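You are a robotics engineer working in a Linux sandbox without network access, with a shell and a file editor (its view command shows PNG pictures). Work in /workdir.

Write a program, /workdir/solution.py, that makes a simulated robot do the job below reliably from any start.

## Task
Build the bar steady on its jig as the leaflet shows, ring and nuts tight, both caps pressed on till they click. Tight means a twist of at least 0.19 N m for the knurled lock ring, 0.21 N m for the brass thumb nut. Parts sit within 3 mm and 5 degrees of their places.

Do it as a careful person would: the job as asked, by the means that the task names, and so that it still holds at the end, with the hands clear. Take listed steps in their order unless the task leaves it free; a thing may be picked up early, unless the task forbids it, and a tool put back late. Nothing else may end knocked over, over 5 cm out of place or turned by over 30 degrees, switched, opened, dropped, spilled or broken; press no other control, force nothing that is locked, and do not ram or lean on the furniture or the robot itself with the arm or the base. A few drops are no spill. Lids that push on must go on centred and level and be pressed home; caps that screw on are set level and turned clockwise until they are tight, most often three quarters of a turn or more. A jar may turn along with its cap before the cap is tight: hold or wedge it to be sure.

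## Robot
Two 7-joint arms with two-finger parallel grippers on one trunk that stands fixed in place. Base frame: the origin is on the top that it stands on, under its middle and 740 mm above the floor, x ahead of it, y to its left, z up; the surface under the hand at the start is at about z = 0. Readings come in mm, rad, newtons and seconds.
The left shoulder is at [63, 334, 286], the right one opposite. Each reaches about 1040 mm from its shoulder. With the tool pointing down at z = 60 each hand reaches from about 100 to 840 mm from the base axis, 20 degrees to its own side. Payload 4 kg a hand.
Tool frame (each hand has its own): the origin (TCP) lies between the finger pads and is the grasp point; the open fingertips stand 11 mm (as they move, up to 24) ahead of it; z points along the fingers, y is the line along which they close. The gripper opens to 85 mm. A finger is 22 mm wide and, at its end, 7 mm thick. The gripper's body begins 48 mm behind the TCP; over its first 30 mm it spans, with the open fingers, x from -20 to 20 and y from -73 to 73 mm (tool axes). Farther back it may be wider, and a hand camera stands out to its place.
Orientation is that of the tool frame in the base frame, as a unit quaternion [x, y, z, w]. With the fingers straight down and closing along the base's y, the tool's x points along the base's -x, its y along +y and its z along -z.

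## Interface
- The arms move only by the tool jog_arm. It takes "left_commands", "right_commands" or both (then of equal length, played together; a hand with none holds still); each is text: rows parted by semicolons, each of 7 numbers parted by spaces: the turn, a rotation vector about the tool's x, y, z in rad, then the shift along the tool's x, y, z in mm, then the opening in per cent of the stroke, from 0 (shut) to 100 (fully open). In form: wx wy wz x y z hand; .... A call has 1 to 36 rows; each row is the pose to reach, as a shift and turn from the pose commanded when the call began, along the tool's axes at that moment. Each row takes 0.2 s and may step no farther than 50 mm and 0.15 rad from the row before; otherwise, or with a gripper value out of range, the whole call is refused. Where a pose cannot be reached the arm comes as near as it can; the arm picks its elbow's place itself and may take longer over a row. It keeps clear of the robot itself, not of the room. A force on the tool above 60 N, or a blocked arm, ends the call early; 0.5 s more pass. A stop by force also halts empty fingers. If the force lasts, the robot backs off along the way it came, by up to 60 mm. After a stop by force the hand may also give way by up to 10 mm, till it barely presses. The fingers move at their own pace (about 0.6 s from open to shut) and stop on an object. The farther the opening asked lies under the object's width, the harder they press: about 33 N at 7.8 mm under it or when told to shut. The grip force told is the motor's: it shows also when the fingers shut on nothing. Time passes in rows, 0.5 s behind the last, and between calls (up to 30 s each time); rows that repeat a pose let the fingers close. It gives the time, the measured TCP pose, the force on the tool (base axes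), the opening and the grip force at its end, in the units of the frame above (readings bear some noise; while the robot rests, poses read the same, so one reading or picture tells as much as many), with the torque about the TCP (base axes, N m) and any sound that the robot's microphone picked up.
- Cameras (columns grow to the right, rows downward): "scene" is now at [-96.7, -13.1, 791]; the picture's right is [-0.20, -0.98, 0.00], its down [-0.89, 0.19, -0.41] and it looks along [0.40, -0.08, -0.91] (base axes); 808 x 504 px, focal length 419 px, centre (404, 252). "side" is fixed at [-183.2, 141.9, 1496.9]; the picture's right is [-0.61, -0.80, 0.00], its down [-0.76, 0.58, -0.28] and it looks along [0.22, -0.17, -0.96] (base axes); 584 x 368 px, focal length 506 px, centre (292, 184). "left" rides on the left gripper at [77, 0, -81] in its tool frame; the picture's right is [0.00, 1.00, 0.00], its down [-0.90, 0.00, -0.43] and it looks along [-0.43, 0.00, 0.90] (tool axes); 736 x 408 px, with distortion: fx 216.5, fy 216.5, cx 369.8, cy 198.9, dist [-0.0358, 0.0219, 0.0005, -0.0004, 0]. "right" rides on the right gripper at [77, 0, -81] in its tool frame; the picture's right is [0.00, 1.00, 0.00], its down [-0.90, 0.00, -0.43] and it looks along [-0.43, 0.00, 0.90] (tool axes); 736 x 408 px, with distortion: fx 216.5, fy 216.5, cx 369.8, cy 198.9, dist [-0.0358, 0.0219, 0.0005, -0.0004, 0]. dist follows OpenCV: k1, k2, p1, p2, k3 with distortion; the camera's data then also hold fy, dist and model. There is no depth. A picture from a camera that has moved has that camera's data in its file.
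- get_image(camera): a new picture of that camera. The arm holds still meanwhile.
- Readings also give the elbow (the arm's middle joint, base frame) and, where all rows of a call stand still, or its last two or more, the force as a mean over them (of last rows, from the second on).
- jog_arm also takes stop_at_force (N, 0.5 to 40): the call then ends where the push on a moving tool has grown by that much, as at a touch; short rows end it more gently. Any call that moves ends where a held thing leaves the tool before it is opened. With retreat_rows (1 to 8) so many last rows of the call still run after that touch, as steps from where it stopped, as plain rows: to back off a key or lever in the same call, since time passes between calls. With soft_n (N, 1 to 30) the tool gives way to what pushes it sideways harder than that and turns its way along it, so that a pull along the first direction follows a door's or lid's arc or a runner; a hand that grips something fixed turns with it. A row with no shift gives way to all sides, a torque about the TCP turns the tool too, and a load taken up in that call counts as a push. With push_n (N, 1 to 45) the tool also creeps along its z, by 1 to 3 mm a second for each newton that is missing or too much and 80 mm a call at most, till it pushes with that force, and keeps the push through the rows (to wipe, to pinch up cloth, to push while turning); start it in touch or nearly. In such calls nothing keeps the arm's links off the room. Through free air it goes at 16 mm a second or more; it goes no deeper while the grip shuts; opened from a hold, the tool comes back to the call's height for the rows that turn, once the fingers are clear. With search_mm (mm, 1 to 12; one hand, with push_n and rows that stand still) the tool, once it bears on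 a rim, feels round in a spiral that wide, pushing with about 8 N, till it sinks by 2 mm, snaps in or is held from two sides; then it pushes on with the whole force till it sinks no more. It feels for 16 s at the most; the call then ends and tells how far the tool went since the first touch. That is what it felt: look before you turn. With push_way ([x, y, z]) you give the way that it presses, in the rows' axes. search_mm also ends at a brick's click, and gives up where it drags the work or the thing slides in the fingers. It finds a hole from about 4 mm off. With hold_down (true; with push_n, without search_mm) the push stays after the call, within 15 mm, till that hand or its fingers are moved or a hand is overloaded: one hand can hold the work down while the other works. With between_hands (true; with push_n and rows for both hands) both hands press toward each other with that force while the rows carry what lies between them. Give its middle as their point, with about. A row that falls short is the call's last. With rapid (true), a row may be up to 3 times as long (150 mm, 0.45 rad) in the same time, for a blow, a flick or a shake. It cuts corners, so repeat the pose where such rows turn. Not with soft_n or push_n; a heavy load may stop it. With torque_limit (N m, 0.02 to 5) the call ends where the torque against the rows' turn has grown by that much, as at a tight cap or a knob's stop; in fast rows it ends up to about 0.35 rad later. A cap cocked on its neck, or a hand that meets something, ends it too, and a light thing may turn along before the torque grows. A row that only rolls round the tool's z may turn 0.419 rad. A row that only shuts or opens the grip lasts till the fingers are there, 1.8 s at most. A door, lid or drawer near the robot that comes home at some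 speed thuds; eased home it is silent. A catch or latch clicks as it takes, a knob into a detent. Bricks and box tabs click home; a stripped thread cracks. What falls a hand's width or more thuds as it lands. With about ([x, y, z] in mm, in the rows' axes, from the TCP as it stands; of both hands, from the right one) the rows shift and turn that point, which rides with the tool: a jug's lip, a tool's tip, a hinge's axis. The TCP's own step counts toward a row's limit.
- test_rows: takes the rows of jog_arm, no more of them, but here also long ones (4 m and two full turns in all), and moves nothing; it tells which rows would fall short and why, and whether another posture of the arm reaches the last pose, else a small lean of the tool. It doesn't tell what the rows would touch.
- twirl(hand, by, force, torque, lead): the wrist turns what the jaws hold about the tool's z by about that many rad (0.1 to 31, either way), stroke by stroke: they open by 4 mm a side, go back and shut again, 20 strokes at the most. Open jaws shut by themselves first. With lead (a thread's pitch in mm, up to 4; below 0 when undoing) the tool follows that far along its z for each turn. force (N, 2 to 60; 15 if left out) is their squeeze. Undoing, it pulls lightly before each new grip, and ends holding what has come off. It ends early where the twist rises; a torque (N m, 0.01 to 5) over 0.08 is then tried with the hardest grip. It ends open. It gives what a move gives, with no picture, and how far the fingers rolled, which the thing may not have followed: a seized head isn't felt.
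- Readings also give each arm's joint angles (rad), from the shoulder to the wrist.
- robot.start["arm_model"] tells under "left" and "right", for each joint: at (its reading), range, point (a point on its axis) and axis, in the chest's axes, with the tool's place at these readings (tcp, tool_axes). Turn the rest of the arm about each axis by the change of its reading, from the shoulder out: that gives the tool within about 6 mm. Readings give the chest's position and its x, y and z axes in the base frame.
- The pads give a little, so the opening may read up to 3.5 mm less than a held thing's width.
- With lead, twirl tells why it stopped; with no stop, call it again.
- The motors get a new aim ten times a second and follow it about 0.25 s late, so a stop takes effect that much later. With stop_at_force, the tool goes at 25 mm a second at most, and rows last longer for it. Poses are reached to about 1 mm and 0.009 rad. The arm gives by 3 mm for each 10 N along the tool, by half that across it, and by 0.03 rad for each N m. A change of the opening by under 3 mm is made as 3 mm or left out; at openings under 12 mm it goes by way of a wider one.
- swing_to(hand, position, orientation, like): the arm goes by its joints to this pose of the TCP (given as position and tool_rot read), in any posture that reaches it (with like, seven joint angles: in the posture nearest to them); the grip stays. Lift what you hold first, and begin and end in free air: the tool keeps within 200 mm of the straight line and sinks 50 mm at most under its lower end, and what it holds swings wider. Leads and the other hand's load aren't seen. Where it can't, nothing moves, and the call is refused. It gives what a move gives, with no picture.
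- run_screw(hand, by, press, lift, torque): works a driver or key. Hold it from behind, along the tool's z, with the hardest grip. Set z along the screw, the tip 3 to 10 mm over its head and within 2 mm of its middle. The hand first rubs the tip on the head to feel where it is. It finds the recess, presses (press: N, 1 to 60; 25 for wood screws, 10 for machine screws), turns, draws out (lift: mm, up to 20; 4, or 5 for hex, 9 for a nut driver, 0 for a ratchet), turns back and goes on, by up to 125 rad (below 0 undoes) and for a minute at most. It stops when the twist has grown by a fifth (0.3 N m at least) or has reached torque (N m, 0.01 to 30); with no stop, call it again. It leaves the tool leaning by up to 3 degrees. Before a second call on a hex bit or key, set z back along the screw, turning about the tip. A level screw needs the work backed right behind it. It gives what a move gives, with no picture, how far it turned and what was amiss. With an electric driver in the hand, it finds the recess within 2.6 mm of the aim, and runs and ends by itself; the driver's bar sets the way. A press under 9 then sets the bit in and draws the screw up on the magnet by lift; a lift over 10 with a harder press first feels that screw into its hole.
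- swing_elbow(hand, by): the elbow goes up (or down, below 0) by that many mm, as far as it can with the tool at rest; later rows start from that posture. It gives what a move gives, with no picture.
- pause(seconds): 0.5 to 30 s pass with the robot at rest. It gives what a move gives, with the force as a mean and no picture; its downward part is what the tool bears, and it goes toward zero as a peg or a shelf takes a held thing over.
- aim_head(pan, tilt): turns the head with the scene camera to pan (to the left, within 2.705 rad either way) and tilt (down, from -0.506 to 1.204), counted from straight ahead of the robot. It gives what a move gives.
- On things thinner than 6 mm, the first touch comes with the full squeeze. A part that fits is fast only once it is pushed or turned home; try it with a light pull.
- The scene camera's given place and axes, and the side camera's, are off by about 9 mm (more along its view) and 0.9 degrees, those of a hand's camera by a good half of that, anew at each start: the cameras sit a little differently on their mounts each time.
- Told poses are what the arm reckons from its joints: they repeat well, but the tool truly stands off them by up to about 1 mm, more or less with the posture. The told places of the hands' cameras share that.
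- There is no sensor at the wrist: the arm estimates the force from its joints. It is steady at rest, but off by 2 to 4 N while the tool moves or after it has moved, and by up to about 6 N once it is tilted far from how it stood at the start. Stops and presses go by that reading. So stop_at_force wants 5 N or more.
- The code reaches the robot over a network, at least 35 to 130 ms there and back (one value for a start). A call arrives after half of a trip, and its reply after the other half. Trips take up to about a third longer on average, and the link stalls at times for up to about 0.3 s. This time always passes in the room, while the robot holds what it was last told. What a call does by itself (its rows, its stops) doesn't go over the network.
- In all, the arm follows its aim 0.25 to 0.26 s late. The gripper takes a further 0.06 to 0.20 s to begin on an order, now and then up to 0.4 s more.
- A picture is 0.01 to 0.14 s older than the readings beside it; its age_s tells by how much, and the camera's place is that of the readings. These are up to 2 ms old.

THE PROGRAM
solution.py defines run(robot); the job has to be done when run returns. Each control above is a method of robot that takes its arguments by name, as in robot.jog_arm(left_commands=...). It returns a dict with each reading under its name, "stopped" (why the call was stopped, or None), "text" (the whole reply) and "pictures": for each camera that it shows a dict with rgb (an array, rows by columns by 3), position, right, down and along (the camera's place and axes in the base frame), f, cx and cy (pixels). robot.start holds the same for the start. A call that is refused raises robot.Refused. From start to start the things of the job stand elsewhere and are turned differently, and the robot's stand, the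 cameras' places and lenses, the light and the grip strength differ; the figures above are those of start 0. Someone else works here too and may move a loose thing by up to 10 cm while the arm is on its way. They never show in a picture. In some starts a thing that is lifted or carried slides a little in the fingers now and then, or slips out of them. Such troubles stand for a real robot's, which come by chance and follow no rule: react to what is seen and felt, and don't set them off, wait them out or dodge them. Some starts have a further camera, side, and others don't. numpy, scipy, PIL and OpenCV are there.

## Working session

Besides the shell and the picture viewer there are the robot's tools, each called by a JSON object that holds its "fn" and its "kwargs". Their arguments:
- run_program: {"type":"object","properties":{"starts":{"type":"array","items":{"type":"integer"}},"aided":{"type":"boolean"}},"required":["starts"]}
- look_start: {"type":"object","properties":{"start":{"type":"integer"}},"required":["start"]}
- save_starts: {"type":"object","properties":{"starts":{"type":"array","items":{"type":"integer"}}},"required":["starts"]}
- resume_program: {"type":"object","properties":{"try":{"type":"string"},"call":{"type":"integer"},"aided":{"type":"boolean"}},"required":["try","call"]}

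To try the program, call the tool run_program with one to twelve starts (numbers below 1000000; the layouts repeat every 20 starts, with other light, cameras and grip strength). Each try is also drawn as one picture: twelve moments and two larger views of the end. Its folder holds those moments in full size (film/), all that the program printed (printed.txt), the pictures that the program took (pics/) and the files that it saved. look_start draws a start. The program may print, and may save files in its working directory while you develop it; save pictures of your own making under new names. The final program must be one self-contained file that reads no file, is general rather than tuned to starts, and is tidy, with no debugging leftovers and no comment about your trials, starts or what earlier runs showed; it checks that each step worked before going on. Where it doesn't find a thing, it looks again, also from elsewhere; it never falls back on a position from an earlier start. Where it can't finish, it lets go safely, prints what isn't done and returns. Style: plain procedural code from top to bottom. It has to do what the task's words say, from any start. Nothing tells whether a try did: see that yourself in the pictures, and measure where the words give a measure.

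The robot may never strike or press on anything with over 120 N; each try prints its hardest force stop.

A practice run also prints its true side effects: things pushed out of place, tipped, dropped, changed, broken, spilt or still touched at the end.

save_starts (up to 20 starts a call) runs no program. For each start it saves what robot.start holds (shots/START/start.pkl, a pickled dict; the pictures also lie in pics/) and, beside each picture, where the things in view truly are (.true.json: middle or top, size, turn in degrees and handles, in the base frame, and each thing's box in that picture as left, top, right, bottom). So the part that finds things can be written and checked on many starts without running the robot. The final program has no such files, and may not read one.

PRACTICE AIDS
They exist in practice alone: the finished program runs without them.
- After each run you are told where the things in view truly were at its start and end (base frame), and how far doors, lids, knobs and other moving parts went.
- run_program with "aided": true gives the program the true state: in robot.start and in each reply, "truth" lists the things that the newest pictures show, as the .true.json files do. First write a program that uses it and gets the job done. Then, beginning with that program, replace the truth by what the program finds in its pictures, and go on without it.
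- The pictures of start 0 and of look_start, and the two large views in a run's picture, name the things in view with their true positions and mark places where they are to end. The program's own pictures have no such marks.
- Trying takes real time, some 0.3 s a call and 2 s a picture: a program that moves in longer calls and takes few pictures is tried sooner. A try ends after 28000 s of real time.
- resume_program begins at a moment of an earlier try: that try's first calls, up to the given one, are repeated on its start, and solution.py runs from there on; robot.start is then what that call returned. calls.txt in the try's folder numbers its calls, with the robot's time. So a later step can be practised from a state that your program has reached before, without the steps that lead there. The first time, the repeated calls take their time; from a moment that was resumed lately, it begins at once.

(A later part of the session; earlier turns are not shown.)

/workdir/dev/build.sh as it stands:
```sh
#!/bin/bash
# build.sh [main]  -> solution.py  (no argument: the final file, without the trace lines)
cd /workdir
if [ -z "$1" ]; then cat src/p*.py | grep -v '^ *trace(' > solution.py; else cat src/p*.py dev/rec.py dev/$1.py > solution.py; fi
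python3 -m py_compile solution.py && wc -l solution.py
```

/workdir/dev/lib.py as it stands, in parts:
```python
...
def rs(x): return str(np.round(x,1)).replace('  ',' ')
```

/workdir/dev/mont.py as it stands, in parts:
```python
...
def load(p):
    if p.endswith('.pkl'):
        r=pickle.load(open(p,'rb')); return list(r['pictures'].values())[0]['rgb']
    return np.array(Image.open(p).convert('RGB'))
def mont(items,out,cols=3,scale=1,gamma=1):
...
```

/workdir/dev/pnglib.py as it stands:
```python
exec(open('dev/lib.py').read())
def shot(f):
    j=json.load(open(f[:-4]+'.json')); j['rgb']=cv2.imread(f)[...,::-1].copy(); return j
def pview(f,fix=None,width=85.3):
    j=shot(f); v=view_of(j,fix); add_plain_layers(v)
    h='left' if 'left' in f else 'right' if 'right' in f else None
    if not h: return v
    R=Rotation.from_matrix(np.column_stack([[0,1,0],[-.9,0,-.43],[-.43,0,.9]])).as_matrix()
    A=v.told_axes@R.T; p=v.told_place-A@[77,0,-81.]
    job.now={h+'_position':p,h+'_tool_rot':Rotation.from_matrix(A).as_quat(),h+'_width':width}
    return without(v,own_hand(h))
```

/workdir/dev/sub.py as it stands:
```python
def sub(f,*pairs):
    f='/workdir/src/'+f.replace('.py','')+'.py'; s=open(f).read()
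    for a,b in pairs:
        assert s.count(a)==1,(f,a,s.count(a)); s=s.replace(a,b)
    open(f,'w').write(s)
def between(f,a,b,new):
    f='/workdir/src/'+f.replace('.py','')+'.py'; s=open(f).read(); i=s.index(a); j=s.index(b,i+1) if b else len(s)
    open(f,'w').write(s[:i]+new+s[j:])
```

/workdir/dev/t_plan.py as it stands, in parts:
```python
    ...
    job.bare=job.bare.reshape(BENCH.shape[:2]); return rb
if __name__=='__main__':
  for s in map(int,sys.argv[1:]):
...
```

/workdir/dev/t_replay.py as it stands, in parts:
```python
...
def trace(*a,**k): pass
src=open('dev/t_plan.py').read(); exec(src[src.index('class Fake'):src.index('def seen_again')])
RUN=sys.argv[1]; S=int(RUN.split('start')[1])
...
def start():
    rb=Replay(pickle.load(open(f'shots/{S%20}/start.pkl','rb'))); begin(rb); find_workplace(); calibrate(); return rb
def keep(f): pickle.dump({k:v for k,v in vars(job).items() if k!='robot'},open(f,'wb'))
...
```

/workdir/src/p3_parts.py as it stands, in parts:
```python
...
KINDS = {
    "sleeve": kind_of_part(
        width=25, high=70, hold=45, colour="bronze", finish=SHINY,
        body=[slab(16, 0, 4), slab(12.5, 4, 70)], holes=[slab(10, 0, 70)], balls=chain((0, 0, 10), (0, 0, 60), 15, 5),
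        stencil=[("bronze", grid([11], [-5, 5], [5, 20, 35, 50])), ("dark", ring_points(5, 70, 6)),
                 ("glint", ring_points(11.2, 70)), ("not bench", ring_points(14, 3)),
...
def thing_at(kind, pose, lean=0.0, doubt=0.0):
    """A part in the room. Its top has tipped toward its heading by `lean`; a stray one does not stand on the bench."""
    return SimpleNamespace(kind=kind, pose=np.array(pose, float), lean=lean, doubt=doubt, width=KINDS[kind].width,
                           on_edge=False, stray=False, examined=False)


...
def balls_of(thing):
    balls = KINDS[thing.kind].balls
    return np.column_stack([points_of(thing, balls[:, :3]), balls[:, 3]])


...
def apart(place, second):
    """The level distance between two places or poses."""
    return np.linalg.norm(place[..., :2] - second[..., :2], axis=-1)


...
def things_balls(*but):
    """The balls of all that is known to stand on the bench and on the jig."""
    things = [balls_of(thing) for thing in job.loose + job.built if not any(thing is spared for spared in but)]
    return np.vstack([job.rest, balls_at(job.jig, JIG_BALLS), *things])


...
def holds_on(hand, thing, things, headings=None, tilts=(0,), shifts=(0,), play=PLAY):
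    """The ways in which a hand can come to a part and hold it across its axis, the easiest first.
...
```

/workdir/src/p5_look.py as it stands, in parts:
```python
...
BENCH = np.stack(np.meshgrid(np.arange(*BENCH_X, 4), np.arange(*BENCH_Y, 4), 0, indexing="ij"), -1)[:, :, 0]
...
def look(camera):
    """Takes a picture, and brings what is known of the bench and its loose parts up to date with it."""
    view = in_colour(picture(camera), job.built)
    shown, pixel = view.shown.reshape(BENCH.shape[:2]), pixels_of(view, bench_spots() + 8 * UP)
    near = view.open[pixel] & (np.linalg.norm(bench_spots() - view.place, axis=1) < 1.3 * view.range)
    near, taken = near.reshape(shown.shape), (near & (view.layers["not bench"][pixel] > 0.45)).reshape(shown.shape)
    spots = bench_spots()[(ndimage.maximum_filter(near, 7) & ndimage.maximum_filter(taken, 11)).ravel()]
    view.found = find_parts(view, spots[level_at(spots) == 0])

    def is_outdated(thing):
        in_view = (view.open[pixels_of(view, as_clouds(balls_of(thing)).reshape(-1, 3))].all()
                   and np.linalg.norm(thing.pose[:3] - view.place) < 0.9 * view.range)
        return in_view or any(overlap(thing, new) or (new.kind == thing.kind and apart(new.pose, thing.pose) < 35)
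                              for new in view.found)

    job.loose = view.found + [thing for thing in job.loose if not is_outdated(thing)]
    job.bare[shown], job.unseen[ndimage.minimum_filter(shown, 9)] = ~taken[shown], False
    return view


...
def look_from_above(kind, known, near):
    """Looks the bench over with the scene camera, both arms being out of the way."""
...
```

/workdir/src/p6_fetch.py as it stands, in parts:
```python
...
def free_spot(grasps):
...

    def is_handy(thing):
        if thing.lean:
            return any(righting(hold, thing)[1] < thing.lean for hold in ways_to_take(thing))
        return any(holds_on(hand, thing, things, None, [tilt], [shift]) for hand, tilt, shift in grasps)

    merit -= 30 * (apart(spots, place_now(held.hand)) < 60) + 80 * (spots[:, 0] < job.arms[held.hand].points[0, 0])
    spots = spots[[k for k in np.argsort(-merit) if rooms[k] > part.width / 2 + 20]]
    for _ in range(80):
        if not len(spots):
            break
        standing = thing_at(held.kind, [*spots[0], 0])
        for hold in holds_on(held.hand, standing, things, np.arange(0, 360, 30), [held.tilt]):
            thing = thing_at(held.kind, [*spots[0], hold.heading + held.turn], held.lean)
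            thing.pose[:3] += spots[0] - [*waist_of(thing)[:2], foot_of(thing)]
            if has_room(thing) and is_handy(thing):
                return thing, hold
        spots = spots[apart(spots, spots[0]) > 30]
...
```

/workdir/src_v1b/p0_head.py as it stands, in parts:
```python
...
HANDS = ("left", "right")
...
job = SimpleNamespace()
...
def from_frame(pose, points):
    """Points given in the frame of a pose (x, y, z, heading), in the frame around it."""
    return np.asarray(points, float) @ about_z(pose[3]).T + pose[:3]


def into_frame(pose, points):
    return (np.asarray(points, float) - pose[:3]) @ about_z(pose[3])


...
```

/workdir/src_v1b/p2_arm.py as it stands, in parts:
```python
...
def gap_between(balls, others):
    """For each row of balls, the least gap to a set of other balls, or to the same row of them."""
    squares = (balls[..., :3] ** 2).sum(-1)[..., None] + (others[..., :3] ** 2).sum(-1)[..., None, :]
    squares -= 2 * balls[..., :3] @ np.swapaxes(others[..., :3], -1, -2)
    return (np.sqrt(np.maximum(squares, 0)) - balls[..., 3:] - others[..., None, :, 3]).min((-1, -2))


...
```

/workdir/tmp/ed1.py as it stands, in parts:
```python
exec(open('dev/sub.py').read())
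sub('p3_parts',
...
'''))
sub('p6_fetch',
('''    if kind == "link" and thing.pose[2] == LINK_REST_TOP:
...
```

```bash
cd /workdir; cat > dev/t_158.py <<'E'
exec(open('dev/lib.py').read())
vars(job).update(pickle.load(open('tmp/fs1.pkl','rb')))
print([(t.kind,rs(t.pose[:2])) for t in job.loose], rs(job.jig), job.parking)
room = 4 * ndimage.distance_transform_edt(np.pad(ndimage.median_filter(job.bare, 3), 1))[1:-1, 1:-1]
im=np.dstack([job.bare*255]*3).astype(np.uint8)
im[...,0]=np.clip(room*3,0,255)
part=KINDS['sleeve']; print(part.width,part.size)
spots, rooms = from_frame(job.jig, BENCH[::6, ::6].reshape(-1, 3)), room[::6, ::6].ravel()
things=things_balls()
for k in np.flatnonzero(rooms>part.width/2+20):
    t=thing_at('sleeve',[*spots[k],0])
    l=bool(holds_on('left',t,things,np.arange(0,360,30))); r=bool(holds_on('right',t,things,np.arange(0,360,30)))
    i,j=np.unravel_index(k,room[::6,::6].shape); cv2.circle(im,(int(j*6),int(i*6)),2,(255*l,0,255*r) if l!=r else (0,160,0) if l else (90,90,90),-1)
    if l and r: print(rs(spots[k]),rooms[k],gap_between(balls_of(t),things))
im=cv2.resize(im[::-1,::-1],None,fx=3,fy=3,interpolation=cv2.INTER_NEAREST)
mont([im,cv2.imread('runs/040_start158/pics/047_scene.png')[...,::-1],cv2.imread('runs/040_start158/pics/043_scene.png')[...,::-1],cv2.imread('runs/040_start158/pics/045_scene.png')[...,::-1]],'tmp/a.png',cols=2)
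E
time OMP_NUM_THREADS=1 python3 dev/t_158.py
```

```text
[('spacer', '[137.8 685.1]'), ('red cap', '[277.3 541.9]'), ('link', '[189.8 -99.8]'), ('link', '[216.1 -50.6]'), ('link', '[247.6 -3.1]'), ('nut', '[ -24.1 -166.7]'), ('nut', '[ 340. -138.5]'), ('nut', '[ 149.7 -220.8]'), ('yellow cap', '[ 83.4 -86.8]'), ('lock ring', '[-16.9 89.4]'), ('bearing', '[204.9 343.5]'), ('bearing', '[330.7 244.4]')] [211.9 194.8  0.1  0.3] {'right': (array([  59.9, -689.9,  400. ]), array([[ 0., -1.,  0.],
       [-1., -0.,  0.],
       [ 0.,  0., -1.]])), 'left': (array([-33.27, 677.83, 400.  ]), array([[-0.26,  0.97,  0.  ],
       [ 0.97,  0.26,  0.  ],
       [ 0.  ,  0.  , -1.  ]]))}
25 38.48376280978771
[ 1.4 -90.4  0.1] 40.0 51.32151637913691
real	0m3.907s
user	0m3.759s
sys	0m0.063s
```

View /workdir/tmp/a.png

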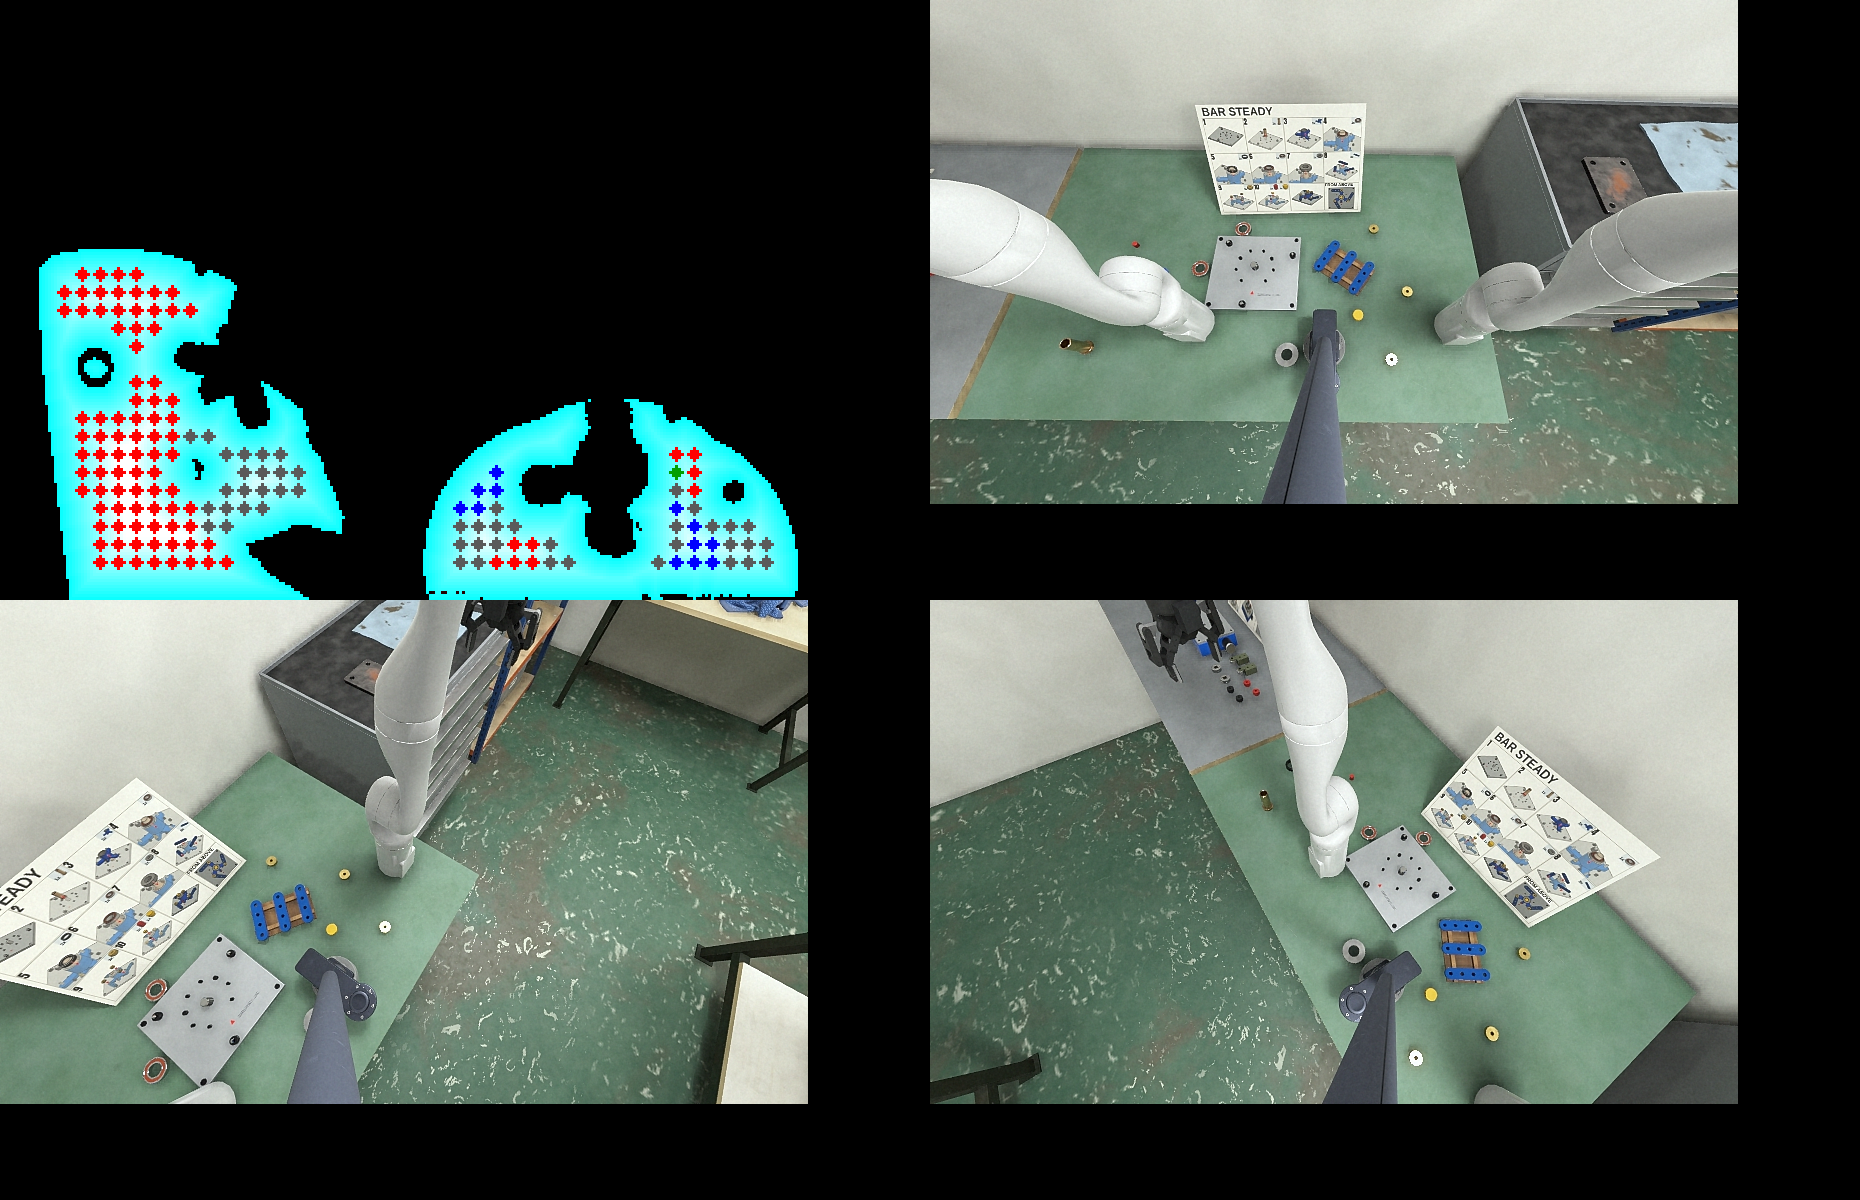

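```bash
cd /workdir; for f in runs/0{31,32,39,40}_start*/pics/000_scene.json; do python3 -c "import json,sys; print(int(json.load(open('$f'))['f']),end=' ')"; done; echo
cat > tmp/ed2.py <<'E'
exec(open('dev/sub.py').read())
sub('p5_look',
('''    job.bare[shown], job.unseen[ndimage.minimum_filter(shown, 9)] = ~taken[shown], False
''','''    judged = shown if camera in HANDS else near
    job.bare[judged], job.unseen[ndimage.minimum_filter(shown, 9)] = ~taken[judged], False
'''))
sub('p6_fetch',("    for _ in range(80):\n","    for _ in range(160):\n"))
E
python3 tmp/ed2.py
cat > dev/t_bare.py <<'E'
import sys; RUNS=sys.argv[2:]; OUT=sys.argv[1]; sys.argv=[0,RUNS[0]]; __name__='x'
exec(open('dev/t_replay.py').read())
ims=[]
for RUN in RUNS:
    S=int(RUN.split('start')[1]); vars(job).clear(); rb=start(); look_from_above('sleeve',[],job.jig)
    T={}
    for f in glob.glob(f'shots/{S%20}/pics/*.true.json'):
        for t in json.load(open(f))['things']:
            if t['name'] in NAMES: T[(t['name'],tuple(t['centre']))]=t
    room = 4 * ndimage.distance_transform_edt(np.pad(ndimage.median_filter(job.bare, 3), 1))[1:-1, 1:-1]
    im=np.dstack([job.bare*200]*3).astype(np.uint8); bad=[]
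    for t in T.values():
        c=np.clip((into_frame(job.jig,np.array(t['centre'],float))-BENCH[0,0])[:2]/4,0,np.array(room.shape)-1).astype(int)
        known=any(apart(x.pose,np.array(t['centre']))<25 for x in job.loose)
        if room[tuple(c)]>20: bad.append((t['name'],int(room[tuple(c)]),known))
        cv2.circle(im,(int(c[1]),int(c[0])),2,(0,200,0) if known else (255,0,0),-1)
    print(RUN,'bare %.2f'%job.bare.mean(),bad,flush=True)
    im=np.ascontiguousarray(im[::-1,::-1]); cv2.putText(im,str(S),(2,12),0,0.45,(255,255,0)); ims.append(im)
    keep('tmp/st%d.pkl'%S)
mont(ims,OUT,cols=4)
E
export OMP_NUM_THREADS=1 OPENBLAS_NUM_THREADS=1; nproc; time (python3 dev/t_bare.py tmp/a.png $(cd runs; ls -d 039_start*) > tmp/b0.txt 2>&1 & python3 dev/t_bare.py tmp/b.png $(cd runs; ls -d 040_start*) > tmp/b1.txt 2>&1; wait); cat tmp/b0.txt tmp/b1.txt
```

```text
304 305 389 418 355 306 347 345 351 357 394 391 311 309 366 348 323 386 366 345 376 369 319 344 417 355 407 305 330 313 302 320 339 323 302 300 374 383 342 393 334 352 300 418 364 366 360 328 
1
039_start140 bare 0.67 []
039_start141 bare 0.66 []
039_start142 bare 0.67 []
039_start143 bare 0.50 []
039_start144 bare 0.63 []
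039_start145 bare 0.51 []
039_start146 bare 0.46 []
039_start147 bare 0.54 []
039_start148 bare 0.60 []
039_start149 bare 0.54 []
039_start150 bare 0.48 []
039_start151 bare 0.47 []
040_start152 bare 0.68 []
040_start153 bare 0.69 []
040_start154 bare 0.65 []
040_start155 bare 0.67 []
040_start156 bare 0.62 []
040_start157 bare 0.67 []
040_start158 bare 0.52 []
040_start159 bare 0.67 []
040_start160 bare 0.67 []
040_start161 bare 0.67 []
040_start162 bare 0.66 []
040_start163 bare 0.62 []
real	1m21.964s
user	2m34.272s
sys	0m3.666s
```

View /workdir/tmp/b.png

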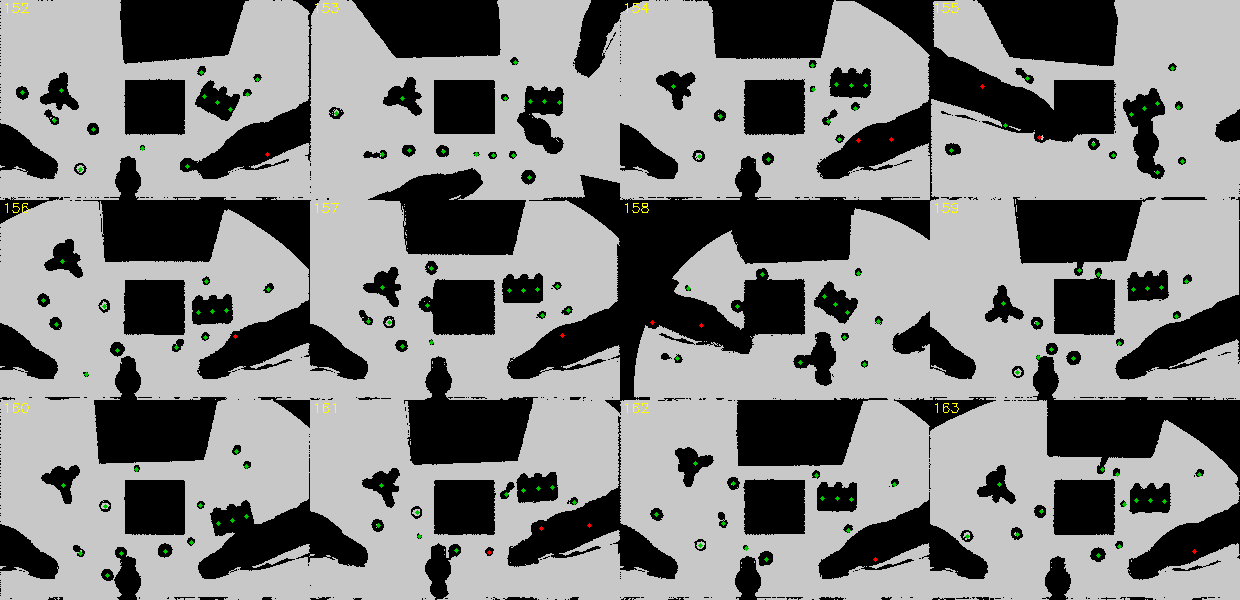

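```bash
cd /workdir; cat > dev/t_plan2.py <<'E'
src=open('dev/t_plan.py').read(); i=src.index("if __name__=='__main__':"); exec(src[:i])
_scene=scene
def scene(S):
    rb=_scene(S%20); st=pickle.load(open('tmp/st%d.pkl'%S,'rb')); job.bare=st['bare']; return rb
_fs=free_spot
def free_spot(g):
    t,h=_fs(g); job.notes.append('[%d,%d]'%tuple(t.pose[:2])); return t,h
exec(src[i:])
E
export OMP_NUM_THREADS=1 OPENBLAS_NUM_THREADS=1; time (python3 dev/t_plan2.py 158 153 140 141 142 143 144 145 146 147 > tmp/b0.txt 2>&1 & python3 dev/t_plan2.py 148 149 150 151 152 154 156 157 159 > tmp/b1.txt 2>&1; wait); cat tmp/b0.txt tmp/b1.txt | sed 's/\.s165//g; s/ | z.*//'
```

```text
158 sle:l0.[314,-258].r0.R0^258 hou:l-15.[314,-282].r0.R2^273 bea:r0.R3 spa:l0.[338,29].r0.R3 bea:r0.R3 loc:r-15.[434,-209].r0.R1 lin:r0.R2 lin:r0.R3 lin:l0.L2 nut:l0.L2 nut:l0.[338,-162].r0.R2 nut:l0.[338,-162].r0.R2 red:l0.[338,-162].r0.R3 yel:l15.[338,-162].r0.R2
153 sle:l0.L0 hou:l0.L2 bea:r0.R3 spa:l0.L3 bea:l0.L3 loc:r15.[79,108].r0.R2 lin:l0.L2 lin:l0.[232,-78].r0.R3 lin:l-15.[401,362].l0.L2 nut:r0.R2 nut:r0.R2 nut:l0.L2 red:r-15.[249,-95].l0.L3 yel:r0.R2
140 sle:r0.R0 hou:l0.L2 bea:r-15.[386,163].l0.L3 spa:l0.L3 bea:r-30.[338,115].l0.L3 loc:l0.L1 lin:r-15.[408,-604].r0.R2 lin:r-15.[408,-604].r0.R3 lin:r-15.[338,139].r0.R2 nut:l0.L2 nut:r0.R2 nut:l0.L2 red:r0.R3 yel:r0.R2
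141 sle:l0.L0 hou:l0.L2 bea:r0.R3 spa:r0.R3 bea:l-30.[319,113].r0.R3 loc:l15.[319,113].r0.R1 lin:r0.R2 lin:r0.R3 lin:r0.[295,137].l0.L2 nut:r0.R2 nut:r0.R2 nut:!!gone nut red:r0.R3 yel:l0.L2
142 sle:l0.L0 hou:r0.R2 bea:r0.R3 spa:r0.R3 bea:r15.[266,205].r0.R3 loc:l0.L1 lin:r0.R2 lin:l0.L3 lin:r0.R2 nut:r0.R2 nut:r0.R2 nut:r-15.[341,-538].r0.R2 red:r0.R3 yel:l15.[100,-203].l0.L2
143 sle:l0.L0 hou:r0.R2 bea:l0.L3 spa:r0.R3 bea:r0.R3 loc:l0.L1 lin:r0.R2 lin:l0.L3 lin:r0.R2 nut:l0.L2 nut:r0.R2 nut:r-15.[321,-534].r0.R2 red:l0.L3 yel:l0.L2
144 sle:r0.R0 hou:r0.R2 bea:r-15.[330,62].l0.L3 spa:r0.R3 bea:l-30.[330,62].l0.L3 loc:l15.[330,86].l0.L2 lin:r0.R2 lin:r0.[354,158].l0.L2 lin:r0.[354,158].l0.L2 nut:r0.R2 nut:l-15.[330,62].r0.R2 nut:r-42.[330,62].l0.L2 red:l0.L3 yel:r0.R2
145 sle:l0.L0 hou:l0.L2^135 bea:l0.L3 spa:r0.R3 bea:l0.L3 loc:r-15.[215,14].l0.L1 lin:r0.R2 lin:r0.[311,38].l0.L3 lin:r0.[335,38].l0.L2 nut:r0.R2 nut:l-15.[239,14].r0.R2 nut:l-30.[94,-200].l0.L2 red:r0.[383,-9].l0.L3 yel:r0.R2
146 sle:r0.R0 hou:l0.L2 bea:r0.R3 spa:r15.[345,145].r0.R3 bea:r-15.[345,121].r0.R3 loc:r0.R2 lin:r0.R2 lin:l0.L2 lin:r0.R2 nut:r0.R2 nut:l0.L2 nut:r-42.[345,121].l0.L2 red:r0.R3 yel:r0.R2
147 sle:r-30.[344,90].l0.L0 hou:r0.R2 bea:r0.R3 spa:r-15.[343,138].l0.L3 bea:l0.L3 loc:r0.R1 lin:r0.R2 lin:r0.R2 lin:r0.R2 nut:l0.L2 nut:l0.L2 nut:l0.L2 red:l0.L3 yel:r0.R2
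148 sle:l-15.[393,112].l0.L0 hou:l0.L2 bea:r0.R3 spa:r0.R3 bea:l0.L3 loc:r0.R1 lin:r0.R2 lin:r0.[392,88].l0.L2 lin:r0.R2 nut:l15.[102,-149].l0.L2 nut:r-30.[176,17].r0.R2 nut:l-30.[102,-149].l0.L2 red:l0.L3 yel:r0.R2
149 sle:l0.L0 hou:l0.L2 bea:l0.L3 spa:l0.L3 bea:r0.R3 loc:r0.R1 lin:r0.R2 lin:r0.[333,33].l0.L2 lin:r0.[333,33].l0.L2 nut:r0.R2 nut:r0.R2 nut:r-30.[237,9].l0.L2 red:l0.L3 yel:r-15.[261,9].r0.R2
150 sle:r0.R0 hou:l0.L2^137 bea:r0.R3 spa:r0.R3 bea:r15.[262,211].r0.R3 loc:l0.L1 lin:r0.R2 lin:r0.R3 lin:r0.R2 nut:l0.L2 nut:r0.R2 nut:l0.L2 red:l0.L3 yel:r0.R2
151 sle:l0.L0 hou:l0.L2 bea:r0.R3 spa:r0.R3 bea:l0.L3 loc:r-30.[249,17].l0.L1 lin:r-15.[297,41].r0.R2 lin:r-15.[297,41].l0.L2 lin:r-15.[297,41].r0.R2 nut:r0.R2 nut:r0.R2 nut:r0.[465,-6].l0.L2 red:l0.L3 yel:r0.R2
152 sle:r0.R0 hou:r0.R2 bea:r0.R3 spa:r0.R3 bea:l0.L3 loc:l-30.[336,113].r0.R1 lin:l0.L2 lin:r0.R2 lin:l15.[360,136].r0.R2 nut:r0.R2 nut:r0.R2 nut:r-15.[331,-534].r0.R2 red:l0.L3 yel:r0.R2
154 sle:l0.L0 hou:l0.L2 bea:r0.R3 spa:r0.R3 bea:l0.L3 loc:r0.R1 lin:r0.R2 lin:r0.R3 lin:r0.R2 nut:r0.R2 nut:r0.R2 nut:l15.[340,118].r0.R2 red:l0.L3 yel:l-15.[340,118].r0.R2
156 sle:l0.L0 hou:l0.L2 bea:r0.R3 spa:l0.L3 bea:l0.L3 loc:r0.R1 lin:l0.L2 lin:l0.L3 lin:r-15.[482,-468].r0.R2 nut:r0.R2 nut:l0.L2 nut:l15.[75,-202].l0.L3 red:r0.R3 yel:r0.R2
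157 sle:r0.R0 hou:l0.L2^137 bea:r0.R3 spa:r0.R3 bea:r0.R3 loc:l0.L2 lin:r0.R2 lin:r0.R3 lin:r0.R2 nut:r0.R2 nut:l15.[340,115].r0.R2 nut:r-15.[411,-509].r0.R2 red:l0.L3 yel:r0.R2
159 sle:l0.L0 hou:l0.L2 bea:l0.L3 spa:r0.R3 bea:l15.[291,65].r0.R3 loc:l0.L1 lin:r0.R2 lin:r0.R3 lin:r0.R2 nut:r0.R2 nut:l0.L3 nut:r-30.[291,65].l0.L2 red:r-30.[291,65].l0.L3 yel:r0.R2
real	2m15.806s
user	3m40.854s
sys	0m20.309s
```

```bash
cd /workdir; dev/build.sh; python3 dev/lint.py | grep -v shadows; awk 'length>120' src/*.py; cp solution.py tmp/final_v3.py; grep -c trace solution.py; diff tmp/final_v2.py tmp/final_v3.py
```

```text
2071 solution.py
unused top: {'run'}
{}
0
1211c1211,1212
<     job.bare[shown], job.unseen[ndimage.minimum_filter(shown, 9)] = ~taken[shown], False
---
>     judged = shown if camera in HANDS else near
>     job.bare[judged], job.unseen[ndimage.minimum_filter(shown, 9)] = ~taken[judged], False
1618c1619
<     for _ in range(80):
---
>     for _ in range(160):
```

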